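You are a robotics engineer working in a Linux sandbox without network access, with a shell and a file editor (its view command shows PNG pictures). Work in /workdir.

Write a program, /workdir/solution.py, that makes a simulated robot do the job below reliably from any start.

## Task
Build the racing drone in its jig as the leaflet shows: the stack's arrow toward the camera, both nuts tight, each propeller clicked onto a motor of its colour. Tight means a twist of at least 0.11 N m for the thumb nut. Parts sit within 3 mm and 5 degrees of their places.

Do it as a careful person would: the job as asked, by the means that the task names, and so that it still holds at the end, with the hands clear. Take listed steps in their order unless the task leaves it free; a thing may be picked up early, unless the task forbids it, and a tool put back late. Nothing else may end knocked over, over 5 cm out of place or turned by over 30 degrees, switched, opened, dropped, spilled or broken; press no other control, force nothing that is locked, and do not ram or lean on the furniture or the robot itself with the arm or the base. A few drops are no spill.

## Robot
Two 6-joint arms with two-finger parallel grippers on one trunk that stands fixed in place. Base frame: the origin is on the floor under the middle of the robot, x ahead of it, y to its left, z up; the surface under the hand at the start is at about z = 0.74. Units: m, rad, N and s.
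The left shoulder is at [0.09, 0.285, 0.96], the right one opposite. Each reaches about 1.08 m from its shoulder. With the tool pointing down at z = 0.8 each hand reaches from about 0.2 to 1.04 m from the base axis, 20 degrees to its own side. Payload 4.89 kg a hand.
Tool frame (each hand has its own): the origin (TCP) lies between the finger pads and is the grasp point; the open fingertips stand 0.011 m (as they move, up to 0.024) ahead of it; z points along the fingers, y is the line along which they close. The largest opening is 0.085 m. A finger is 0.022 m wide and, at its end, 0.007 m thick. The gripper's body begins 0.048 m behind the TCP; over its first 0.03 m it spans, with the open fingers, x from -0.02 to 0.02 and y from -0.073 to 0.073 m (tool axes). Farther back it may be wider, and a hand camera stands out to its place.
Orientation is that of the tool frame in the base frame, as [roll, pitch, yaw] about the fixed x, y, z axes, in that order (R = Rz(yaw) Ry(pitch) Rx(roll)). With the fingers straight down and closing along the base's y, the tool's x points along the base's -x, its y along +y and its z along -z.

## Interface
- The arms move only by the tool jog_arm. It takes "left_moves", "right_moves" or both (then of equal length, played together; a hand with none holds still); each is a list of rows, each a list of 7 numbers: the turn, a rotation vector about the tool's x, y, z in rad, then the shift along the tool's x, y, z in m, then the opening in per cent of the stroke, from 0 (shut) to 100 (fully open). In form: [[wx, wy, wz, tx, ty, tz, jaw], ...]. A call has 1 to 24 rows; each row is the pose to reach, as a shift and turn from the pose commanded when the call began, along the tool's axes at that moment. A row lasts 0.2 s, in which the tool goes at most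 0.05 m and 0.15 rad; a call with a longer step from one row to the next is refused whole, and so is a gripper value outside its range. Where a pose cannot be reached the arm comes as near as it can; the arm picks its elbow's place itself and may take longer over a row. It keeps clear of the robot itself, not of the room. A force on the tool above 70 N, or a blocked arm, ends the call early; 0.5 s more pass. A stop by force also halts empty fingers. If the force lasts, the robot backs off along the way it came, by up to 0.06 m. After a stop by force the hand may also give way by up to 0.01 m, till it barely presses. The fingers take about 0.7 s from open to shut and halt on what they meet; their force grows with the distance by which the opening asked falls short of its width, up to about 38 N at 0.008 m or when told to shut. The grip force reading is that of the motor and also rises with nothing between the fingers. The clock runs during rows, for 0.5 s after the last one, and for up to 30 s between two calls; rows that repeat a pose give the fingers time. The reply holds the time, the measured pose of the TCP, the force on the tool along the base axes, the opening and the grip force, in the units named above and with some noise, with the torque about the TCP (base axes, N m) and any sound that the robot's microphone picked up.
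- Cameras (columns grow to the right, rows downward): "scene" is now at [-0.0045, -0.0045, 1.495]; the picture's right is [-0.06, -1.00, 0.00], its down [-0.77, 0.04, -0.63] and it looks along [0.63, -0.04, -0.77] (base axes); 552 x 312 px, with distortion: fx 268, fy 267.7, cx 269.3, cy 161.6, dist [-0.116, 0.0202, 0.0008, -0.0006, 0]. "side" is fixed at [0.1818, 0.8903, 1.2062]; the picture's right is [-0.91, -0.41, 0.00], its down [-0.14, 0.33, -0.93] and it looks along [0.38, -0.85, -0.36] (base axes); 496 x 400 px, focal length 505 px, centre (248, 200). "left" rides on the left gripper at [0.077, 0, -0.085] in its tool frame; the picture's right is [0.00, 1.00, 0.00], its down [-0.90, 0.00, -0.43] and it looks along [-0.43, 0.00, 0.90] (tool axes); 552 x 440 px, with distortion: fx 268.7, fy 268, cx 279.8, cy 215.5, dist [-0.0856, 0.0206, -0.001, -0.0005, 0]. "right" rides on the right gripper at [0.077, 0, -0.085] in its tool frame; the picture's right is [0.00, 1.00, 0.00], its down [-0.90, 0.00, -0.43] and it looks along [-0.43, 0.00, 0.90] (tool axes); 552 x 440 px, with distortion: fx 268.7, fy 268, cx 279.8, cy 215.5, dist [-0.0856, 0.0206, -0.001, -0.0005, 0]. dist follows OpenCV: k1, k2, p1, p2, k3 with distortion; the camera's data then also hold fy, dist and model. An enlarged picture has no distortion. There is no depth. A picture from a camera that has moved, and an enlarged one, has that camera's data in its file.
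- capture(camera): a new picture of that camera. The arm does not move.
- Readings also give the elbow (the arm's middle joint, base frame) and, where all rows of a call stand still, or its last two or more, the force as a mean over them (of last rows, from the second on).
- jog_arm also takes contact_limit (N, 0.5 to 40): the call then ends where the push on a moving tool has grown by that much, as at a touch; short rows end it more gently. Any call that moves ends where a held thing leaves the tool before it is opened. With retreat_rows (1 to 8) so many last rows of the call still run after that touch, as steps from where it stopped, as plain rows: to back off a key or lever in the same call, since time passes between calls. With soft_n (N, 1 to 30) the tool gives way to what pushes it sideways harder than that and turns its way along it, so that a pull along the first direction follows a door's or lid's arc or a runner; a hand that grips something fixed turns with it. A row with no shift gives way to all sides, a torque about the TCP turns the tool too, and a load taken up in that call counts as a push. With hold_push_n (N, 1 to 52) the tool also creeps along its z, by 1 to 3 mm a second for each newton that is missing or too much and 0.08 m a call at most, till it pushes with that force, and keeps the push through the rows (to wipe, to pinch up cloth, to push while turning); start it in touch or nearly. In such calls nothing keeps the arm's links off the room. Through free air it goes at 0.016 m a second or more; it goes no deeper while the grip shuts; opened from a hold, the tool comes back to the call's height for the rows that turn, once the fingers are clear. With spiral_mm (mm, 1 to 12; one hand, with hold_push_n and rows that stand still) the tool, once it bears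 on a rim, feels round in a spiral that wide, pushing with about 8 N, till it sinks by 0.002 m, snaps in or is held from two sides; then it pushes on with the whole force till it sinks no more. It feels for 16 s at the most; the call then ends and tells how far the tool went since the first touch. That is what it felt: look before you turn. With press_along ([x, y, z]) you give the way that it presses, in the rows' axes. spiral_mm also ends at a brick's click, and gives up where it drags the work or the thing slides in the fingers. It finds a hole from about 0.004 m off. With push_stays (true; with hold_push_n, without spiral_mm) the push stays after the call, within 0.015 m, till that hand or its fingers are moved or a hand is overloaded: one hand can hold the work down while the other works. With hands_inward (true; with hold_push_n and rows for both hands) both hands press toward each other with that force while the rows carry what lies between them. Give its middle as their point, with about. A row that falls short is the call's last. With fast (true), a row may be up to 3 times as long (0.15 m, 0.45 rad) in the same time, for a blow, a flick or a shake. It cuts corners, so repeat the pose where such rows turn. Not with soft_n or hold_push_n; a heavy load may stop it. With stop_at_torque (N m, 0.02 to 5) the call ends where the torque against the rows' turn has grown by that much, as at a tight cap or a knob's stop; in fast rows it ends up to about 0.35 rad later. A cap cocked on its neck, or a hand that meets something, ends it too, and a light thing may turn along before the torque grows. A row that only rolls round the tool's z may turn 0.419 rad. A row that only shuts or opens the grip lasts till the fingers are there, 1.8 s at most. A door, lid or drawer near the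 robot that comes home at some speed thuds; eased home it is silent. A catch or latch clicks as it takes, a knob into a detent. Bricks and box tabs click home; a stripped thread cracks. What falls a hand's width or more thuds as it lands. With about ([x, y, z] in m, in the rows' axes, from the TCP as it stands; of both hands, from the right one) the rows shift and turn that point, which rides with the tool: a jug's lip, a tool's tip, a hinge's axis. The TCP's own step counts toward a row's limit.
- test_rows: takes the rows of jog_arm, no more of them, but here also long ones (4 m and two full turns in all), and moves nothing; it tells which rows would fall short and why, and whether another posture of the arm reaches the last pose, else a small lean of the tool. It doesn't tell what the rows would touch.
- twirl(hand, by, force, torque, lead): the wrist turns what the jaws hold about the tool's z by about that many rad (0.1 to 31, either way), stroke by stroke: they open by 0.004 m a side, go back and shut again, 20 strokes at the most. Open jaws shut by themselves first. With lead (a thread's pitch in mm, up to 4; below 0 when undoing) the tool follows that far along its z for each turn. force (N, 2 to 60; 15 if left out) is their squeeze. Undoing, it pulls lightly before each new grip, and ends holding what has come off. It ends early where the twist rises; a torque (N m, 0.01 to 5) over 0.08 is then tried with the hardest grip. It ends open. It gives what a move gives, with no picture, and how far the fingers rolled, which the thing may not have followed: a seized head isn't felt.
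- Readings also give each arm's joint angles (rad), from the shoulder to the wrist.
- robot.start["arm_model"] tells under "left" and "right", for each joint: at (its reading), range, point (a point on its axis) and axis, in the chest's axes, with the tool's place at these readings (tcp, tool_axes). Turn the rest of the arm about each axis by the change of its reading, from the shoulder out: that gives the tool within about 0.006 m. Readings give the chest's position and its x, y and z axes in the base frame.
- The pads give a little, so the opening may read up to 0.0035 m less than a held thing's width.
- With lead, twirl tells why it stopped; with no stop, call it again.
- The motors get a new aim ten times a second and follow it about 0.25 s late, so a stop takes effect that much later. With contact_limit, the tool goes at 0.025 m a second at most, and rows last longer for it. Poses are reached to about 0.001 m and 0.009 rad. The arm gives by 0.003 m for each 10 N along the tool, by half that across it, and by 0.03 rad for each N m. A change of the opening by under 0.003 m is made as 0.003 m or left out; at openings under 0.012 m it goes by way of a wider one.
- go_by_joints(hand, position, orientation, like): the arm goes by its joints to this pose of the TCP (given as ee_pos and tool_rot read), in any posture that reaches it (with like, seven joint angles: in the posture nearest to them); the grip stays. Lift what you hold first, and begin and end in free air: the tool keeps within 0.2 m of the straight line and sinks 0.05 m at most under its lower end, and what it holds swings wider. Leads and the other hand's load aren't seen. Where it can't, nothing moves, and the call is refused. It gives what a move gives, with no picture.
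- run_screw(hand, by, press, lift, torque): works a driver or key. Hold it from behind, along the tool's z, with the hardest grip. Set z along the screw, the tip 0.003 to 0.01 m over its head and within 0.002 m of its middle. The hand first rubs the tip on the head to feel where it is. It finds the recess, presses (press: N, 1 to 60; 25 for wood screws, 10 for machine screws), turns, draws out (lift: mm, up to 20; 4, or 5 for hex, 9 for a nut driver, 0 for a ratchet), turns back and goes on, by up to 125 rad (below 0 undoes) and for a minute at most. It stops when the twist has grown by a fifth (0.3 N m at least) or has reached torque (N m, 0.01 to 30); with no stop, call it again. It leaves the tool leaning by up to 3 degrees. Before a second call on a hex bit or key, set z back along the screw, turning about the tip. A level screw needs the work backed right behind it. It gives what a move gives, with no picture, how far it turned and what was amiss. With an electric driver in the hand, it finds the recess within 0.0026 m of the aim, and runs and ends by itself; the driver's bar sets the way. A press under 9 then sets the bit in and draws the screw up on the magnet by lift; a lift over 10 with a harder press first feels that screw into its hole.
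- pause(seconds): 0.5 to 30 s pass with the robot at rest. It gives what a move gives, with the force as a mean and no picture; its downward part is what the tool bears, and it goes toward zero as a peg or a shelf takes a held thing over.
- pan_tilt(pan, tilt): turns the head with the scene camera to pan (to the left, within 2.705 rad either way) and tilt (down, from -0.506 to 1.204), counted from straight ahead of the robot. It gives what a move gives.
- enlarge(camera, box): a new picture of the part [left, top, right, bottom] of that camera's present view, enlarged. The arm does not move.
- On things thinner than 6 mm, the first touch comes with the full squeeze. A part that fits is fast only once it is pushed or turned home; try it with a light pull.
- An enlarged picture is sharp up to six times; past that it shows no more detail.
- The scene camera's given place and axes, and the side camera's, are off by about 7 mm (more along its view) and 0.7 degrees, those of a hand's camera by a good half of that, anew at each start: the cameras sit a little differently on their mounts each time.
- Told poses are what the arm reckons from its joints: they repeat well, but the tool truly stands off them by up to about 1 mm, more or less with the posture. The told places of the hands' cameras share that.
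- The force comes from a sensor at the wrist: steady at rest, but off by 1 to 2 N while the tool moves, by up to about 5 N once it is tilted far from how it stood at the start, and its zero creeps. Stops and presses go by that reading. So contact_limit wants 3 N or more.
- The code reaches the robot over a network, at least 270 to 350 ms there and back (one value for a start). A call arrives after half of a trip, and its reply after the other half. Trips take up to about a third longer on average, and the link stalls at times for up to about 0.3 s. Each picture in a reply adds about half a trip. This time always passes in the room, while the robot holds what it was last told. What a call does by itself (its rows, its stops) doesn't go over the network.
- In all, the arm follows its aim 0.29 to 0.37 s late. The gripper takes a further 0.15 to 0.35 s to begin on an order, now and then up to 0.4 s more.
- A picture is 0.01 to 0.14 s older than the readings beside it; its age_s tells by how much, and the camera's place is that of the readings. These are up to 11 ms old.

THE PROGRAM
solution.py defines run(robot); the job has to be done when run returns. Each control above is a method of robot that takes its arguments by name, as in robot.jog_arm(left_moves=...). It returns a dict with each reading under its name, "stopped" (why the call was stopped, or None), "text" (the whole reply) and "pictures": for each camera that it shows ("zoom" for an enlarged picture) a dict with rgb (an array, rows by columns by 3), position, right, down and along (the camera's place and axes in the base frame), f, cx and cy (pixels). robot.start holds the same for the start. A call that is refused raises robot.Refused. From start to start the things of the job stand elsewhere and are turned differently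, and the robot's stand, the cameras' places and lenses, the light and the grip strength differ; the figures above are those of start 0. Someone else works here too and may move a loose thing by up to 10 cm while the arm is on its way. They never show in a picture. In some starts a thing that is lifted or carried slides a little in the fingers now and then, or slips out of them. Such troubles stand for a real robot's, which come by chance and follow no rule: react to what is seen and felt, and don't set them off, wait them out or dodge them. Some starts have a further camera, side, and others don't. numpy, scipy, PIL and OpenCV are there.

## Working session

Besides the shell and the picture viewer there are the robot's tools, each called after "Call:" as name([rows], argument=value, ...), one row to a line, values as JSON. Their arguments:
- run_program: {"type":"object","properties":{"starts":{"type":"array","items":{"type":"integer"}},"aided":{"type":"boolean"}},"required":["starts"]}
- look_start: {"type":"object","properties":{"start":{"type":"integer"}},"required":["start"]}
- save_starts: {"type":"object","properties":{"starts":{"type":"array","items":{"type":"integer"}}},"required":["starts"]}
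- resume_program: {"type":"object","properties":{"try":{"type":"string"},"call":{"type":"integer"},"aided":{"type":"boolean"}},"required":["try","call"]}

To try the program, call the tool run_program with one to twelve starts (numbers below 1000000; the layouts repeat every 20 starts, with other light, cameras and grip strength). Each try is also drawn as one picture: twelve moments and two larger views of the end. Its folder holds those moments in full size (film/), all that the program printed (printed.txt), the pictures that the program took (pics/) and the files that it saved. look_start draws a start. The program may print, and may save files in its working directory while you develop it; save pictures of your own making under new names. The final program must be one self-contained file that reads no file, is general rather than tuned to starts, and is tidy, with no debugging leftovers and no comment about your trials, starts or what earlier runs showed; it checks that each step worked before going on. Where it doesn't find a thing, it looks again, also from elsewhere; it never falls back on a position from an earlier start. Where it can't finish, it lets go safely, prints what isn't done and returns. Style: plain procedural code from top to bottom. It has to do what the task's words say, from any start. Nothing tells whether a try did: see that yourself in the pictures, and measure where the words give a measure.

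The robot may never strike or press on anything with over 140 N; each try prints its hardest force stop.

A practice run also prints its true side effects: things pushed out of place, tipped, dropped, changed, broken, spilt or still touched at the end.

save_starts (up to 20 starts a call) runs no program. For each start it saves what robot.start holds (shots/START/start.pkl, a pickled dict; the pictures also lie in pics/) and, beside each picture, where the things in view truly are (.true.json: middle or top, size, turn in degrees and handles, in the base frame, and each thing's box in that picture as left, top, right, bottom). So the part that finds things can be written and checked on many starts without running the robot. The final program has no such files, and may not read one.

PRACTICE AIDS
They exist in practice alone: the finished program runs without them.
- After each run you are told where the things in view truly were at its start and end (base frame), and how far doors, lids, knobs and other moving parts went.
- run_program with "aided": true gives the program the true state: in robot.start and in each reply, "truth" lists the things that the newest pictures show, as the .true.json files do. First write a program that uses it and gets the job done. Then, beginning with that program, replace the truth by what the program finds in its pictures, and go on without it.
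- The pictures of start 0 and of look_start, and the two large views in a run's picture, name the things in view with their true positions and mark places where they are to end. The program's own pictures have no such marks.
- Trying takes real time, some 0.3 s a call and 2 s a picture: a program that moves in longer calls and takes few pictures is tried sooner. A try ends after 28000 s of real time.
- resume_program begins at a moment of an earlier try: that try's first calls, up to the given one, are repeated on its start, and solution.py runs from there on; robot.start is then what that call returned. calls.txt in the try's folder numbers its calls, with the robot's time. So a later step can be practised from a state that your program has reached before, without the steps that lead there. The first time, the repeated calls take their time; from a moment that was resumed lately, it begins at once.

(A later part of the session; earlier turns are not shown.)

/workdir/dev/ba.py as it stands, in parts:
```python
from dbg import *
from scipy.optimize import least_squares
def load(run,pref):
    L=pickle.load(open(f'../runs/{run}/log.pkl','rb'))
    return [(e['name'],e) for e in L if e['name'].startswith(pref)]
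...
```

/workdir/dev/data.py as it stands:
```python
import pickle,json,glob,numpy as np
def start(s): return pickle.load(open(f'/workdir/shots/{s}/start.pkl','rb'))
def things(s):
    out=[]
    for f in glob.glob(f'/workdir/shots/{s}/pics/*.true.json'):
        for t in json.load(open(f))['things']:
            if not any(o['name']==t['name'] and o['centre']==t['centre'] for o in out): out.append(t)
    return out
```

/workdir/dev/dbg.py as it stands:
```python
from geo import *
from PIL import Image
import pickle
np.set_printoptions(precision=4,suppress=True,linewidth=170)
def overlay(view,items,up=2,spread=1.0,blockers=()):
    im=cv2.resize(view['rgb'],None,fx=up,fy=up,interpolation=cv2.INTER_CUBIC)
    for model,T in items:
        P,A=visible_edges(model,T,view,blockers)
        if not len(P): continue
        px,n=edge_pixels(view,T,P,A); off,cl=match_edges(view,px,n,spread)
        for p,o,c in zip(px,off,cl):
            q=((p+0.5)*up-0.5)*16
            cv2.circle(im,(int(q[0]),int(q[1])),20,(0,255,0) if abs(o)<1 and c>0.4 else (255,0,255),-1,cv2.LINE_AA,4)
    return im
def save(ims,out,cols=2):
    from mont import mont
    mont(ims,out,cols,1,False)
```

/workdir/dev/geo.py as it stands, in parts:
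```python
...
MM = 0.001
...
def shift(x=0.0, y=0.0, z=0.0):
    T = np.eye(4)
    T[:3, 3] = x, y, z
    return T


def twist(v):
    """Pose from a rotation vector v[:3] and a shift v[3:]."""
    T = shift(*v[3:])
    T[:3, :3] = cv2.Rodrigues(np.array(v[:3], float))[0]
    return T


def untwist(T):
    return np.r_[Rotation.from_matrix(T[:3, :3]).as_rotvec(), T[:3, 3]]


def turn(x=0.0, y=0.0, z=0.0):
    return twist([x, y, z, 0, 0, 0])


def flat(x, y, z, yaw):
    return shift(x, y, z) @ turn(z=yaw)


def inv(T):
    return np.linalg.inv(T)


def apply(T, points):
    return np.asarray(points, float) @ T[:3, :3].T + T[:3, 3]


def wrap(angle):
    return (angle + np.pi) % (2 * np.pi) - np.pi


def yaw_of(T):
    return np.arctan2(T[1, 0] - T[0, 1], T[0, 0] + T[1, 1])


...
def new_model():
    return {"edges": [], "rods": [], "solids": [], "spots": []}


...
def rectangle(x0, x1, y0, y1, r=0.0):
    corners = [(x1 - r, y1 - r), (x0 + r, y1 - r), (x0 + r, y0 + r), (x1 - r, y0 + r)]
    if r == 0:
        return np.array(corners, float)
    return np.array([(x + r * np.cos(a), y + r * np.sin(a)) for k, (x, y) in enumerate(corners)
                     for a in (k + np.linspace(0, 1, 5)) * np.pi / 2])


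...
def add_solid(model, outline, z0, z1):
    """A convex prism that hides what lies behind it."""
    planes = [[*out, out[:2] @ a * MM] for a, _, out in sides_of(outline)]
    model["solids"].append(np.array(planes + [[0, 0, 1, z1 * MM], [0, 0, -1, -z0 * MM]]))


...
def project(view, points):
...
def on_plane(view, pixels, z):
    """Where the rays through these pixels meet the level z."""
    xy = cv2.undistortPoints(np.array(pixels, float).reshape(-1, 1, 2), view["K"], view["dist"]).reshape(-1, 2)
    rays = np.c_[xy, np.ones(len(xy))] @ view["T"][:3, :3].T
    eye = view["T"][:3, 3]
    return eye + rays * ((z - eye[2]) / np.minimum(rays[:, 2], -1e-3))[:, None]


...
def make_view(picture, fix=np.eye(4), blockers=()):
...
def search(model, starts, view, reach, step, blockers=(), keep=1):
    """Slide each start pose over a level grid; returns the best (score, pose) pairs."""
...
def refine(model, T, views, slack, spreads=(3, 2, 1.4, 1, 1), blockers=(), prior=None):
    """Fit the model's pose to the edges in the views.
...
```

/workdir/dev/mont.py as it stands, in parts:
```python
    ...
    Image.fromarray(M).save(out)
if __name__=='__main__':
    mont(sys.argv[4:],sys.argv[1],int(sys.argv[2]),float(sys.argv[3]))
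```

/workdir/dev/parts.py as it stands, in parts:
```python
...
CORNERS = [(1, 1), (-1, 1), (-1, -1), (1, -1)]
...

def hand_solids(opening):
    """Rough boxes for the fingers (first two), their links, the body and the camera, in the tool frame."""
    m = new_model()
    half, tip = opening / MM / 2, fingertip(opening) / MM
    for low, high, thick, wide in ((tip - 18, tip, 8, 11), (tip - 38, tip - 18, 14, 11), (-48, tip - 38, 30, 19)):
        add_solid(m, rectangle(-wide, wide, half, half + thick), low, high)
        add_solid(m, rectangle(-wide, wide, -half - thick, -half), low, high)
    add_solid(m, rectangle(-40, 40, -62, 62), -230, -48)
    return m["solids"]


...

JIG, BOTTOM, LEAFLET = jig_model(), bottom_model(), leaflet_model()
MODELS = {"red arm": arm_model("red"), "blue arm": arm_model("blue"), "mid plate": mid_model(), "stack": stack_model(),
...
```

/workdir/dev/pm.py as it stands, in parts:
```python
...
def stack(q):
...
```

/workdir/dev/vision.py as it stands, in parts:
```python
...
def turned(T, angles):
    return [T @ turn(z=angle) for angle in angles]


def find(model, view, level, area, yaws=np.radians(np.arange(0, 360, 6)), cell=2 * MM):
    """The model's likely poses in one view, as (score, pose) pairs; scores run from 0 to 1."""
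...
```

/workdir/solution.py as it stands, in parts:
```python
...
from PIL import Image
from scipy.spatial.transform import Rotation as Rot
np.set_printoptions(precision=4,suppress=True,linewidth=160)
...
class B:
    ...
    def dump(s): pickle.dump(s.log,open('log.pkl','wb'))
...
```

```bash
cd /workdir/dev; python3 - <<'E'
s=open('parts.py').read()
a=s.index('def hand_solids'); b=s.index('JIG, BOTTOM, LEAFLET')
s=s[:a]+s[b:]
open('parts.py','w').write(s)
E
cat > motion.py <<'E'
from vision import *
# ---------------------------------------------------------------- the hands

DOWN = turn(y=np.pi)
STROKE = 85.2 * MM
WRIST_OFFSET = 0.134
WRIST_RANGE = 2.98
CAMERA_BOX = (40, 108, -27, 27, -135, -68)


def tool_pose(x, y, z, yaw):
    return flat(x, y, z, yaw) @ DOWN


def fingertip(opening):
    """How far the fingertips stand ahead of the TCP."""
    return (np.sqrt(57.5 ** 2 - (opening / MM / 2 - 5.6) ** 2) - 33.2) * MM


def hand_boxes(opening):
    """Boxes round the fingers, their links and the gripper's body, in mm of the tool frame."""
    half, tip = opening / MM / 2, fingertip(opening) / MM
    boxes = [(-40, 40, -62, 62, -230, -48)]
    for low, high, thick, wide in ((tip - 12, tip, 8, 11), (tip - 38, tip - 12, 14, 11), (-48, tip - 38, 32, 19)):
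        boxes += [(-wide, wide, half, half + thick, low, high), (-wide, wide, -half - thick, -half, low, high)]
    return boxes


def hand_solids(opening):
    model = new_model()
    for box in hand_boxes(opening):
        add_solid(model, rectangle(*box[:4]), *box[4:])
    return model["solids"]


def hand_points(opening):
    """Points that fill the hand and its camera, closer together toward the fingertips."""
    points = []
    for box in hand_boxes(opening) + [CAMERA_BOX]:
        step = 3.5 if box[5] > 0 else 9 if box[4] > -50 else 30
        axes = [np.linspace(a, b, int((b - a) / step) + 2) for a, b in zip(box[::2], box[1::2])]
        points.append(np.stack(np.meshgrid(*axes), -1).reshape(-1, 3))
    return np.vstack(points) * MM


def clearance(points, obstacles):
    """At least how far the points are from the obstacles, which are (solids, pose) pairs."""
    least = 1.0
    for solids, place in obstacles:
        local = apply(inv(place), points)
        for planes in solids:
            least = min(least, (local @ planes[:, :3].T - planes[:, 3]).max(1).min())
    return least


def new_hand(robot, name):
    hand = {"robot": robot, "name": name, "side": 1 if name == "left" else -1, "jaw": 100.0, "fix": np.eye(4),
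            "base": np.add(robot.start["arm_model"][name]["point"][0], robot.start["chest position"]), "held": None}
    take_readings(hand, robot.start)
    lens = make_view(robot.start["pictures"][name])
    hand.update(aim=hand["pose"], mount=inv(hand["pose"]) @ lens["told"], K=lens["K"], dist=lens["dist"],
                size=np.array(lens["rgb"].shape[1::-1]))
    return hand


def take_readings(hand, reply):
    name = hand["name"]
    hand["pose"] = shift(*reply[name + "_ee_pos"])
    hand["pose"][:3, :3] = Rotation.from_euler("xyz", reply[name + "_tool_rot"]).as_matrix()
    hand.update(opening=reply[name + "_opening"], force=np.array(reply[name + "_ft_force"]), text=reply.get("text", ""))


def wrist_middle(hand, T):
    """The tool's yaw at which the wrist would be in the middle of its range."""
    x, y = T[:2, 3] - hand["base"][:2]
    return np.arctan2(y, x) + hand["side"] * np.arcsin(min(1, WRIST_OFFSET / np.hypot(x, y)))


def wrist_angle(hand, T):
    return wrap(yaw_of(T @ DOWN) - wrist_middle(hand, T))


def between(hand, A, B, step=0.045):
    """Poses on the way from A to B, a row apart, turning the way the wrist can."""
    ends = []
    for T in (A, B):
        yaw = wrist_middle(hand, T) + wrist_angle(hand, T)
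        ends.append(np.r_[T[:3, 3], yaw, untwist(T @ DOWN @ turn(z=-yaw))[:3]])
    change = ends[1] - ends[0]
    n = int(max(np.linalg.norm(change[:3]) / step, np.linalg.norm(change[3:]) / 0.135)) + 1
    return [shift(*v[:3]) @ turn(*v[4:]) @ tool_pose(0, 0, 0, v[3]) for v in np.linspace(*ends, n + 1)[1:]]


def through(hand, goals, step=0.045):
    return [T for A, B in zip([hand["aim"]] + goals, goals) for T in between(hand, A, B, step)]


def jog(hand, poses, **options):
    """Play the poses as rows. Returns why the hand did not get to the end, or None."""
    for first in range(0, len(poses), 20):
        batch = poses[first:first + 20]
        rows = [[*map(float, untwist(inv(hand["aim"]) @ T)), hand["jaw"]] for T in batch]
        reply = hand["robot"].jog_arm(**{hand["name"] + "_moves": rows}, **options)
        take_readings(hand, reply)
        if reply["stopped"]:
            line = [T for A, B in zip([hand["aim"]] + batch, batch) for T in between(hand, A, B, 0.3 * MM)]
            hand["aim"] = min(line, key=lambda T: np.linalg.norm(untwist(inv(T) @ hand["pose"]) * (.1, .1, .1, 1, 1, 1)))
            return reply["stopped"]
        hand["aim"] = batch[-1]
        miss = untwist(inv(hand["aim"]) @ hand["pose"])
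        if np.linalg.norm(miss[:3]) > 0.03 or np.linalg.norm(miss[3:]) > (2 + 0.3 * np.linalg.norm(hand["force"])) * MM:
            hand["aim"] = hand["pose"]
            if np.linalg.norm(miss[:3]) > 0.05 or np.linalg.norm(miss[3:]) > 6 * MM:
                return "out of reach"
    return None


def go(hand, *goals, step=0.045, **options):
    return jog(hand, through(hand, list(goals), step), **options)


def set_opening(hand, opening):
    """The opening for the rows to come."""
    hand["jaw"] = float(np.clip(100 * (opening + 0.4 * MM) / STROKE, 0, 100)) if opening > 0 else 0.0


def grip(hand, opening):
    set_opening(hand, opening)
    return jog(hand, [hand["aim"]])


def at_height(T, z):
    return shift(z=z - T[2, 3]) @ T


def travel(world, hand, goal, height=None):
    """Up to a safe height, across (drawing back from the leaflet where need be) and down to the goal."""
    height = max(goal[2, 3], height or world["jig"][2, 3] + 0.1)
    start, end = at_height(hand["aim"], max(hand["aim"][2, 3], height)), at_height(goal, height)
    body = hand_points(max(hand["opening"], hand["jaw"] / 100 * STROKE))[::3]
    if hand["held"]:
        body = np.vstack([body, apply(hand["held"]["in hand"], hand["held"]["model"]["edges"][::5, :3])])
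    routes = []
    for back in (0, 0.05, 0.1, 0.16, 0.24):
        line = max(start[0, 3], end[0, 3]) - back
        stops = [shift(x=min(0, line - T[0, 3])) @ T for T in (start, end)]
        goals = [hand["aim"], start, *stops, end, goal]
        poses = through(hand, [B for A, B in zip(goals, goals[1:]) if not np.allclose(A, B, atol=1e-6)] or [goal])
        room = min(clearance(apply(T, body), [(LEAFLET["solids"], world["leaflet"])]) for T in poses)
        routes.append((min(room, 0.015) - 0.01 * back, poses))
    return jog(hand, max(routes, key=lambda route: route[0])[1])


def park(world, hand):
    goal = tool_pose(0.45, hand["side"] * 0.6, world["jig"][2, 3] + 0.25, 0)
    if np.linalg.norm(hand["aim"][:3, 3] - goal[:3, 3]) > 0.02:
        travel(world, hand, goal)


def use(world, name):
    """This hand, with the other one out of its way."""
    for other, hand in world["hands"].items():
        if other != name:
            park(world, hand)
    return world["hands"][name]


def look(world, hand, points=None, margin=8 * MM):
    """A view from the hand's camera: all of it, or enlarged round these points."""
    if points is None:
        picture = hand["robot"].capture(camera=hand["name"])["pictures"][hand["name"]]
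    else:
        lens = {"T": hand["pose"] @ hand["mount"] @ hand["fix"], "K": hand["K"], "dist": hand["dist"]}
        pixels = np.clip(project(lens, np.vstack([points + d for d in np.vstack([np.eye(3), -np.eye(3)]) * margin])), 0, hand["size"])
        size = hand["size"] * np.clip((np.ptp(pixels, axis=0) / hand["size"]).max(), 1 / 6, 1)
        corner = np.clip((pixels.min(0) + pixels.max(0) - size) / 2, 0, hand["size"] - size)
        picture = hand["robot"].enlarge(camera=hand["name"], box=[*map(float, corner), *map(float, corner + size)])["pictures"]["zoom"]
    view = make_view(picture, hand["fix"])
    view["tool"] = view["told"] @ inv(hand["mount"])
    view["blockers"] = [(hand_solids(hand["opening"]), view["tool"]), (LEAFLET["solids"], world["leaflet"])]
    return view
E
cat > setup.py <<'E'
from motion import *
from scipy.optimize import least_squares
# ---------------------------------------------------------------- getting to know the bench

TABLE_HEIGHT = 0.74
JIG_THICKNESS = 12 * MM
JIG_YAWS = np.radians(np.arange(-42, 43, 6))


class Unfinished(Exception):
    """The job can't go on."""


def around(T, reach):
    return T[0, 3] - reach, T[0, 3] + reach, T[1, 3] - reach, T[1, 3] + reach


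def find_bench(world, robot):
    """The rough places of the jig and the leaflet, from the head's camera."""
    picture = robot.start["pictures"]["scene"]
    for pan in (0, 0.35, -0.35, None):
        view = make_view(picture)
        jigs = find(JIG, view, TABLE_HEIGHT + JIG_THICKNESS, (0.25, 0.9, -0.45, 0.45), JIG_YAWS, 6 * MM)
        if jigs and jigs[0][0] > 0.7:
            world["jig"] = at_height(jigs[0][1], TABLE_HEIGHT + JIG_THICKNESS)
            starts = turned(jigs[0][1] @ shift(0.2, 0, -JIG_THICKNESS), np.radians(np.arange(-9, 10, 3)))
            for _, T in search(LEAFLET, starts, view, 0.15, 5 * MM):
                T, share, _ = refine(LEAFLET, T, [view], (1e-3, 1e-3, 0.1, 0.01, 0.01, 0.002))
                if share > 0.5:
                    world["leaflet"] = at_height(T, TABLE_HEIGHT)
                    return
        if pan is not None:
            robot.pan_tilt(pan=pan, tilt=0.85)
            picture = robot.capture(camera="scene")["pictures"]["scene"]
    raise Unfinished("the jig and its leaflet were not found")


def calibrate(world, hand):
    """Look at the jig from several sides to learn how the hand's camera really sits. Returns the views."""
    rough, views, poses = world["jig"], [], []
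    set_opening(hand, 0)
    for yaw, lean in ((1.3, 0), (-2.5, 0), (-0.5, 0.4), (0.4, 0), (-1.5, 0)):
        goal = (shift(*world["jig"][:3, 3]) @ turn(x=-hand["side"] * lean)
                @ tool_pose(0, 0, 0.125, hand["side"] * yaw) @ shift(x=-0.015))
        travel(world, hand, goal)
        view = look(world, hand)
        for score, T in find(JIG, view, rough[2, 3], around(rough, 0.06), JIG_YAWS, 4 * MM)[:1]:
            T, share, _ = refine(JIG, T, [view], (0.03, 0.03, 0.03, 0.01, 0.01, 0.01), (5, 3, 2, 1.4, 1, 0.8))
            print("jig", hand["name"], round(score, 2), round(share, 2), untwist(T).round(4))  # dev
            if share > 0.55:
                views.append(view)
                poses.append(T)
                world["jig"] = flat(*T[:2, 3], rough[2, 3], yaw_of(T))
        if len(views) == 3:
            break
    else:
        raise Unfinished("the jig could not be measured")
    corners = np.array([(0.1 * sx, 0.1 * sy, 0) for sx, sy in CORNERS])

    def misfit(v):
        pixels = [project({**view, "T": view["told"] @ twist(v[:6])}, apply(flat(*v[6:]), corners))
                  - project(view, apply(T, corners)) for view, T in zip(views, poses)]
        return np.r_[np.ravel(pixels) / 0.3, v[:3] / 0.01, v[3:6] / 0.004, (v[8] - TABLE_HEIGHT - JIG_THICKNESS) / MM]

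    fit = least_squares(misfit, np.r_[np.zeros(6), world["jig"][:3, 3], yaw_of(world["jig"])], x_scale=MM)
    hand["fix"], world["jig"] = twist(fit.x[:6]), flat(*fit.x[6:])
    print("fix", (fit.x * 1000).round(2), "rms", fit.fun[:-7].std().round(2))  # dev
    for view in views:
        view["T"] = view["told"] @ hand["fix"]
    return views


def sweep(world, hand, places):
    """Wide views from above these places, given in the jig's frame for the left hand and mirrored for the right."""
    views = []
    set_opening(hand, 0)
    for x, y in places:
        travel(world, hand, tool_pose(*apply(world["jig"], (x, hand["side"] * y, 0.23)), 0))
        views.append(look(world, hand))
    return views
E
cat > wrap.py <<'E'


# ---- development wrapper
import pickle as _pickle, time as _time, traceback as _tb
np.set_printoptions(precision=4, suppress=True, linewidth=200)
_LOG = []
class _Proxy:
    def __init__(s, r):
        s.r = r; s.start = r.start; s.Refused = r.Refused; s.t = r.start["t"]; s.n = 0
        _LOG.append(("start", {}, r.start))
    def __getattr__(s, name):
        if name.startswith("__"): raise AttributeError(name)
        def call(**kw):
            rep = getattr(s.r, name)(**kw); s.n += 1
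            _LOG.append((name, kw, rep)); s.t = rep.get("t", s.t)
            if rep.get("stopped") or any(k in rep.get("text", "").lower() for k in ("sound", "click", "thud", "short")) and name != "test_rows":
                _print(f"   [{s.n}] {name} stopped={rep.get('stopped')} |", [l for l in rep["text"].split("\n") if not l.startswith(("left", "right", "chest", "head", "t:"))])
            return rep
        return call
_print = print
_P = [None]
def print(*a, **k): _print(f"[{_P[0].n} {_P[0].t:.0f}s]", *a, **k)
_run = run
def run(robot):
    _P[0] = _Proxy(robot); t = _time.time()
    try: _run(_P[0])
    except Exception: _print(_tb.format_exc())
    finally:
        for _, _, rep in _LOG:
            for p in (rep.get("pictures") or {}).values():
                p["rgb"] = cv2.imencode(".png", p["rgb"])[1]
        _pickle.dump(_LOG, open("log.pkl", "wb"))
        _print("real", round(_time.time() - t), "from", _time.strftime("%H:%M:%S", _time.gmtime(t)), "cpu", round(_time.process_time()), "sim", _P[0].t, "calls", _P[0].n)
E
cat > build.py <<'E'
import sys,re
def build(files,dev=True,out='/workdir/solution.py',extra=''):
    src=''
    for f in files:
        t=open('/workdir/dev/'+f+'.py').read()
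        t=re.sub(r'^from (geo|parts|vision|motion|setup|job) import \*\n','\n\n',t,flags=re.M)
        t=t.replace('from scipy.optimize import least_squares\n','')
        src+=t
    src=src.replace('from scipy.spatial.transform','from scipy.optimize import least_squares\nfrom scipy.spatial.transform',1)
    if dev: src+=open('/workdir/dev/wrap.py').read()+extra
    else: src=''.join(l for l in src.splitlines(True) if not l.rstrip().endswith('# dev'))
    compile(src,'s','exec'); open(out,'w').write(src)
if __name__=='__main__':
    build(['geo','parts','vision','motion','setup']+[a for a in sys.argv[1:] if a!='final'],'final' not in sys.argv)
E
cat > e4.py <<'E'

def run(robot):
    world = {"hands": {name: new_hand(robot, name) for name in ("left", "right")}}
    find_bench(world, robot)
    for name in ("right", "left"):
        hand = use(world, name)
        calibrate(world, hand)
        sweep(world, hand, [(0.13, 0.27), (-0.1, 0.27)])
    A = hand["aim"]
    for T in (tool_pose(0.25, 0.1, 0.77, 0), tool_pose(0.15, 0.1, 0.77, 0), tool_pose(0.5, 0.1, 0.8, 2.7), tool_pose(0.25, 0.1, 0.77, -2.2)):
        r = robot.test_rows(left_moves=[[*map(float, untwist(inv(A) @ T)), 0.0]])
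        print({k: v for k, v in r.items()})
E
python3 build.py e4; wc -l ../solution.py
```

```text
857 ../solution.py
```

Call:
run_program(starts=[13,8,2])

```text
start 13: the program ran to its end; ended at 61 s after 28 calls; force stops 0; side effects: none; picture: runs/007_start13/film.png
truly, at the start (base frame, m): red motor arm middle [0.268, 0.09, 0.756], turned 98.0 degrees; blue motor arm middle [0.334, 0.228, 0.756], turned 22.0 degrees; red motor arm middle [0.445, 0.081, 0.756], turned -92.0 degrees; blue motor arm middle [0.355, 0.093, 0.756], turned 107.0 degrees; mid plate middle [0.264, -0.16, 0.761], turned -150.0 degrees; top plate middle [0.594, -0.413, 0.754], turned -160.0 degrees; flight stack middle [0.505, 0.071, 0.746], turned -27.0 degrees; flight camera middle [0.585, 0.159, 0.751], turned -40.0 degrees; red racing propeller middle [0.282, -0.418, 0.761], turned 72.0 degrees; blue racing propeller middle [0.363, -0.451, 0.761], turned 65.0 degrees; red racing propeller middle [0.322, -0.434, 0.761], turned 70.0 degrees; blue racing propeller middle [0.404, -0.467, 0.761], turned 68.0 degrees; thumb nut middle [0.482, -0.296, 0.746], turned -48.0 degrees; thumb nut middle [0.236, -0.297, 0.746], turned 143.0 degrees; plate rest middle [0.55, -0.429, 0.746], turned -70.0 degrees; propeller stand middle [0.343, -0.442, 0.751], turned -112.0 degrees
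truly, at the end (base frame, m): red motor arm middle [0.268, 0.09, 0.756], turned 98.0 degrees; blue motor arm middle [0.334, 0.228, 0.756], turned 22.0 degrees; red motor arm middle [0.445, 0.081, 0.756], turned -92.0 degrees; blue motor arm middle [0.355, 0.093, 0.756], turned 107.0 degrees; mid plate middle [0.264, -0.16, 0.761], turned -150.0 degrees; top plate middle [0.594, -0.413, 0.754], turned -160.0 degrees; flight stack middle [0.505, 0.071, 0.746], turned -27.0 degrees; flight camera middle [0.585, 0.159, 0.751], turned -40.0 degrees; red racing propeller middle [0.282, -0.418, 0.761], turned 72.0 degrees; blue racing propeller middle [0.363, -0.451, 0.761], turned 65.0 degrees; red racing propeller middle [0.322, -0.434, 0.761], turned 70.0 degrees; blue racing propeller middle [0.404, -0.467, 0.761], turned 68.0 degrees; thumb nut middle [0.482, -0.296, 0.746], turned -48.0 degrees; thumb nut middle [0.236, -0.297, 0.746], turned 143.0 degrees; propeller stand middle [0.343, -0.442, 0.751], turned -112.0 degrees; plate rest middle [0.55, -0.429, 0.746], turned -70.0 degrees
[3 8s] jig right 0.55 0.91 [ 0.0006  0.0012  0.0047  0.428  -0.1366  0.7445]
[6 16s] jig right 0.52 0.89 [-0.0042  0.0015  0.0062  0.4255 -0.1347  0.7444]
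[8 22s] jig right 0.64 0.9 [-0.0004  0.0017  0.0068  0.4279 -0.1317  0.7458]
[8 22s] fix [  -0.84   -1.58   -0.24   -0.21    1.22   -6.42  426.91 -135.24  750.98    5.23] rms 0.54
[15 37s] jig left 0.71 0.95 [-0.0014 -0.0037  0.0081  0.4224 -0.1352  0.7567]
[18 47s] jig left 0.71 0.96 [ 0.0034  0.0068  0.0081  0.4301 -0.1364  0.7564]
[20 52s] jig left 0.83 0.91 [-0.0049  0.0052  0.0078  0.4265 -0.1288  0.7548]
[20 52s] fix [   1.84    1.46    8.95   -4.32   -0.15    5.24  426.28 -134.52  751.76    0.91] rms 0.45
[25 59s] {'stopped': None, 'text': 'every row is in reach', 'every row is in reach': '', 'pictures': {}}
[26 59s] {'stopped': None, 'text': "left hand would fall short: row 1 (row 1: the arm would meet the robot's body; short by 0.04 m and 0.0 rad; no clear posture reaches the last pose from here)", 'left hand would fall short': "row 1 (row 1: the arm would meet the robot's body; short by 0.04 m and 0.0 rad; no clear posture reaches the last pose from here)", 'pictures': {}}
[27 59s] {'stopped': None, 'text': 'every row is in reach', 'every row is in reach': '', 'pictures': {}}
[28 59s] {'stopped': None, 'text': 'every row is in reach', 'every row is in reach': '', 'pictures': {}}
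real 165 from 06:53:28 cpu 6 sim 58.9 calls 28

start 8: the program ran to its end; ended at 62 s after 28 calls; force stops 0; side effects: none; picture: runs/007_start8/film.png
truly, at the start (base frame, m): red motor arm middle [0.391, 0.072, 0.756], turned 49.0 degrees; blue motor arm middle [0.49, 0.327, 0.756], turned -42.0 degrees; red motor arm middle [0.581, 0.136, 0.756], turned 83.0 degrees; blue motor arm middle [0.509, 0.148, 0.756], turned 94.0 degrees; mid plate middle [0.663, -0.087, 0.763], turned -8.0 degrees; top plate middle [0.675, -0.355, 0.754], turned 178.0 degrees; flight stack middle [0.661, 0.32, 0.746], turned 130.0 degrees; flight camera middle [0.673, 0.064, 0.751], turned 12.0 degrees; red racing propeller middle [0.362, -0.307, 0.761], turned 79.0 degrees; blue racing propeller middle [0.447, -0.329, 0.761], turned 72.0 degrees; red racing propeller middle [0.404, -0.318, 0.761], turned 77.0 degrees; blue racing propeller middle [0.489, -0.34, 0.761], turned 75.0 degrees; thumb nut middle [0.35, -0.192, 0.746], turned -38.0 degrees; thumb nut middle [0.437, -0.457, 0.746], turned -142.0 degrees; plate rest middle [0.628, -0.353, 0.746], turned -92.0 degrees; propeller stand middle [0.425, -0.323, 0.751], turned -105.0 degrees
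truly, at the end (base frame, m): red motor arm middle [0.391, 0.072, 0.756], turned 49.0 degrees; blue motor arm middle [0.49, 0.327, 0.756], turned -42.0 degrees; red motor arm middle [0.581, 0.136, 0.756], turned 83.0 degrees; blue motor arm middle [0.509, 0.148, 0.756], turned 94.0 degrees; mid plate middle [0.663, -0.087, 0.763], turned -8.0 degrees; top plate middle [0.675, -0.355, 0.754], turned 178.0 degrees; flight stack middle [0.661, 0.32, 0.746], turned 130.0 degrees; flight camera middle [0.673, 0.064, 0.751], turned 12.0 degrees; red racing propeller middle [0.362, -0.307, 0.761], turned 79.0 degrees; blue racing propeller middle [0.447, -0.329, 0.761], turned 72.0 degrees; red racing propeller middle [0.404, -0.318, 0.761], turned 77.0 degrees; blue racing propeller middle [0.489, -0.34, 0.761], turned 75.0 degrees; thumb nut middle [0.35, -0.192, 0.746], turned -38.0 degrees; thumb nut middle [0.437, -0.457, 0.746], turned -142.0 degrees; shirt tub middle [0.482, -0.865, 0.782], turned -180.0 degrees; bottom plate middle [0.522, -0.085, 0.776], turned -90.0 degrees
[3 7s] jig right 0.84 0.86 [ 0.0025  0.0012  0.0078  0.5279 -0.0817  0.7549]
[6 16s] jig right 0.86 0.82 [-0.0002 -0.0027  0.008   0.5286 -0.0885  0.7553]
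[8 22s] jig right 0.83 0.86 [-0.0013  0.0006  0.0085  0.5234 -0.0866  0.7553]
[8 22s] fix [ -2.15  -0.16   2.16  -1.8    0.97   4.37 527.03 -85.19 751.89   5.9 ] rms 0.52
[15 37s] jig left 0.61 0.89 [ 0.006  -0.005   0.0052  0.5273 -0.0811  0.7591]
[18 47s] jig left 0.56 0.92 [-0.0006  0.0037  0.0061  0.5269 -0.0881  0.759 ]
[20 52s] jig left 0.57 0.9 [-0.0015 -0.0026  0.0079  0.5323 -0.0817  0.7585]
[20 52s] fix [  5.07   1.85  -1.52  -2.3   -4.86   5.12 528.42 -84.6  752.     8.1 ] rms 0.41
[25 59s] {'stopped': None, 'text': 'every row is in reach', 'every row is in reach': '', 'pictures': {}}
[26 59s] {'stopped': None, 'text': "left hand would fall short: row 1 (row 1: the arm would meet the robot's body; short by 0.034 m and 0.0 rad; no clear posture reaches the last pose from here)", 'left hand would fall short': "row 1 (row 1: the arm would meet the robot's body; short by 0.034 m and 0.0 rad; no clear posture reaches the last pose from here)", 'pictures': {}}
[27 59s] {'stopped': None, 'text': 'every row is in reach', 'every row is in reach': '', 'pictures': {}}
[28 59s] {'stopped': None, 'text': 'every row is in reach', 'every row is in reach': '', 'pictures': {}}
real 149 from 06:53:28 cpu 6 sim 59.3 calls 28

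start 2: the program ran to its end; ended at 57 s after 28 calls; force stops 0; side effects: none; picture: runs/007_start2/film.png
truly, at the start (base frame, m): red motor arm middle [0.651, 0.123, 0.756], turned -159.0 degrees; blue motor arm middle [0.449, 0.192, 0.756], turned -66.0 degrees; red motor arm middle [0.602, 0.026, 0.756], turned -155.0 degrees; blue motor arm middle [0.745, 0.252, 0.756], turned -90.0 degrees; mid plate middle [0.615, -0.248, 0.766], turned -119.0 degrees; top plate middle [0.713, -0.399, 0.754], turned 174.0 degrees; flight stack middle [0.644, 0.239, 0.746], turned -40.0 degrees; flight camera middle [0.57, 0.278, 0.751], turned -28.0 degrees; red racing propeller middle [0.408, -0.373, 0.761], turned 75.0 degrees; blue racing propeller middle [0.49, -0.403, 0.761], turned 68.0 degrees; red racing propeller middle [0.449, -0.388, 0.761], turned 73.0 degrees; blue racing propeller middle [0.532, -0.417, 0.761], turned 71.0 degrees; thumb nut middle [0.594, -0.302, 0.746], turned 13.0 degrees; thumb nut middle [0.728, -0.085, 0.746], turned -107.0 degrees; plate rest middle [0.667, -0.394, 0.746], turned -96.0 degrees; propeller stand middle [0.47, -0.395, 0.751], turned -109.0 degrees
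truly, at the end (base frame, m): red motor arm middle [0.651, 0.123, 0.756], turned -159.0 degrees; blue motor arm middle [0.449, 0.192, 0.756], turned -66.0 degrees; red motor arm middle [0.602, 0.026, 0.756], turned -155.0 degrees; blue motor arm middle [0.745, 0.252, 0.756], turned -90.0 degrees; mid plate middle [0.615, -0.248, 0.766], turned -119.0 degrees; top plate middle [0.713, -0.399, 0.754], turned 174.0 degrees; flight stack middle [0.644, 0.239, 0.746], turned -40.0 degrees; flight camera middle [0.57, 0.278, 0.751], turned -28.0 degrees; red racing propeller middle [0.408, -0.373, 0.761], turned 75.0 degrees; blue racing propeller middle [0.49, -0.403, 0.761], turned 68.0 degrees; red racing propeller middle [0.449, -0.388, 0.761], turned 73.0 degrees; blue racing propeller middle [0.532, -0.417, 0.761], turned 71.0 degrees; thumb nut middle [0.594, -0.302, 0.746], turned 13.0 degrees; thumb nut middle [0.728, -0.085, 0.746], turned -107.0 degrees; propeller stand middle [0.47, -0.395, 0.751], turned -109.0 degrees; bottom plate middle [0.572, -0.135, 0.776], turned -90.0 degrees
[3 7s] jig right 0.85 0.91 [-0.0005  0.0015 -0.0074  0.5795 -0.1335  0.7558]
[6 16s] jig right 0.86 0.85 [ 0.0041 -0.0025 -0.0088  0.5768 -0.138   0.7559]
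[8 21s] jig right 0.78 0.83 [-0.0034  0.0004 -0.0071  0.575  -0.1351  0.7562]
[8 21s] fix [  -0.55    5.34   -3.7    -3.59   -0.68    3.95  577.34 -135.2   752.06   -2.1 ] rms 0.42
[15 35s] jig left 0.8 0.84 [ 0.0011 -0.0002 -0.0054  0.5774 -0.1368  0.7518]
[18 43s] jig left 0.84 0.84 [ 0.0019 -0.0017 -0.006   0.5774 -0.1351  0.7519]
[20 49s] jig left 0.83 0.83 [ 0.0026 -0.001  -0.0056  0.5757 -0.1357  0.7523]
[20 49s] fix [   0.5    -2.72    1.62    1.15    0.69    0.9   576.98 -135.86  751.43   -8.3 ] rms 0.74
[25 55s] {'stopped': None, 'text': 'every row is in reach', 'every row is in reach': '', 'pictures': {}}
[26 55s] {'stopped': None, 'text': "left hand would fall short: row 1 (row 1: the arm would meet the robot's body; short by 0.031 m and 0.0 rad; no clear posture reaches the last pose from here)", 'left hand would fall short': "row 1 (row 1: the arm would meet the robot's body; short by 0.031 m and 0.0 rad; no clear posture reaches the last pose from here)", 'pictures': {}}
[27 55s] {'stopped': None, 'text': 'every row is in reach', 'every row is in reach': '', 'pictures': {}}
[28 55s] {'stopped': None, 'text': 'every row is in reach', 'every row is in reach': '', 'pictures': {}}
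real 138 from 06:53:28 cpu 6 sim 55.1 calls 28
```

```bash
cd /workdir/dev; cat >> setup.py <<'E'


COUNTS = {"red arm": 2, "blue arm": 2, "mid plate": 1, "stack": 1, "camera": 1, "top plate": 1, "nut": 2,
          "red propeller": 2, "blue propeller": 2}
STAND_HEIGHTS = {"mid plate": 9 * MM, "top plate": 12 * MM, "red propeller": 16 * MM, "blue propeller": 16 * MM}


def table_level(world):
    return world["jig"][2, 3] - JIG_THICKNESS


def middle(kind, T):
    return apply(T, (0.076 if "arm" in kind else 0, 0, 0))


def sightings(world, kind, views):
    """Where things of this kind show in the views, as (score, pose) pairs, best first and each thing once."""
    level, found = table_level(world) + STAND_HEIGHTS.get(kind, 0), []
    for view in views:
        width, height = view["rgb"].shape[1::-1]
        seen = on_plane(view, [(0, 0), (width, 0), (0, 0.7 * height), (width, 0.7 * height)], level)
        low, high = (np.clip(limit, world["jig"][:3, 3] - 0.65, world["jig"][:3, 3] + 0.65) for limit in (seen.min(0), seen.max(0)))
        found += find(MODELS[kind], view, level, (low[0], high[0], low[1], high[1]))
    distinct = []
    for score, T in sorted(found, key=lambda item: -item[0]):
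        if all(np.linalg.norm(middle(kind, T) - middle(kind, other)) > 0.016 for _, other in distinct):
            distinct.append((score, T))
    return distinct
E
cat > rp.py <<'E'
from dbg import *
import importlib.util,sys
def loadlog(run):
    L=pickle.load(open(f'/workdir/runs/{run}/log.pkl','rb'))
    for _,_,rep in L:
        for p in (rep.get('pictures') or {}).values():
            if p['rgb'].ndim<3: p['rgb']=cv2.imdecode(p['rgb'],1)
    return L
class Done(Exception): pass
class Fake:
    class Refused(Exception): pass
    def __init__(s,L): s.L=L; s.start=L[0][2]; s.n=0
    def __getattr__(s,name):
        if name.startswith('__'): raise AttributeError
        def call(**kw):
            s.n+=1
            if s.n>=len(s.L): raise Done('end of log')
            if s.L[s.n][0]!=name: raise Done(f'call {s.n}: {name} vs logged {s.L[s.n][0]}')
            return s.L[s.n][2]
        return call
E
cat > t4.py <<'E'
from rp import *
from setup import *
from data import *
import time
NAME={'red arm':'red motor arm','blue arm':'blue motor arm','stack':'flight stack','camera':'flight camera','nut':'thumb nut','red propeller':'red racing propeller','blue propeller':'blue racing propeller'}
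for run in sys.argv[1:]:
    robot=Fake(loadlog(run)); tr=things(int(run.split('start')[1])%20)
    world = {"hands": {name: new_hand(robot, name) for name in ("left", "right")}}
    find_bench(world, robot); views=[]
    for name in ("right", "left"):
        hand = use(world, name)
        views+=calibrate(world, hand)
        views+=sweep(world, hand, [(0.13, 0.27), (-0.1, 0.27)])
    items=[]
    for kind in COUNTS:
        t0=time.time(); F=sightings(world,kind,views)
        o=''
        for s,T in F[:COUNTS[kind]+2]:
            d=min(np.linalg.norm(middle(kind,T)[:2]-t['centre'][:2]) for t in tr if t['name']==NAME.get(kind,kind))
            o+=f' {s:.2f}({d*1e3:.0f})'
        print(' ',kind,o,round(time.time()-t0,1)); items+=[(MODELS[kind],T) for s,T in F[:COUNTS[kind]]]
    save([overlay(v,items+[(LEAFLET,world['leaflet'])],1) for v in views],f'/tmp/{run}.png',4)
E
python3 t4.py 007_start13 007_start8 007_start2 | grep -v "^jig\|^fix"
```

```text
  red arm  0.90(1) 0.88(2) 0.60(33) 0.57(26) 2.8
  blue arm  0.94(1) 0.84(1) 0.59(515) 0.55(52) 2.2
  mid plate  0.63(4) 0.34(21) 0.34(20) 1.1
  stack  0.90(2) 0.8
  camera  0.87(5) 0.63(144) 0.62(190) 0.9
  top plate  0.96(0) 0.65(431) 0.61(323) 2.6
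  nut  0.97(2) 0.92(1) 0.65(18) 0.8
  red propeller  0.99(1) 0.99(1) 0.58(25) 0.57(489) 1.6
  blue propeller  0.98(1) 0.97(0) 0.63(21) 0.62(21) 1.5
  red arm  0.94(1) 0.90(1) 0.60(23) 0.53(20) 3.2
  blue arm  0.85(2) 0.81(1) 0.59(74) 0.59(24) 2.4
  mid plate  0.63(5) 0.36(18) 0.33(24) 1.8
  stack  0.94(1) 0.40(17) 0.5
  camera  0.86(5) 0.60(59) 0.55(201) 0.8
  top plate  0.99(0) 0.75(269) 0.69(291) 2.6
  nut  0.99(1) 0.97(1) 0.59(15) 0.58(29) 0.6
  red propeller  0.99(0) 0.95(3) 0.61(26) 0.60(519) 1.8
  blue propeller  0.99(1) 0.99(1) 0.58(565) 0.58(22) 1.4
  red arm  0.92(1) 0.85(6) 0.54(38) 0.54(103) 2.6
  blue arm  0.90(1) 0.86(1) 0.52(96) 0.51(569) 1.9
  mid plate  0.88(3) 0.43(19) 0.42(17) 1.7
  stack  0.85(3) 0.36(21) 0.6
  camera  0.80(5) 0.65(175) 0.60(517) 0.8
  top plate  1.00(1) 0.61(183) 0.59(176) 2.5
  nut  0.99(1) 0.98(0) 0.41(337) 0.26(396) 0.9
  red propeller  0.99(1) 0.96(0) 0.57(16) 0.54(28) 1.7
  blue propeller  0.99(1) 0.97(1) 0.60(17) 0.59(19) 1.3
```

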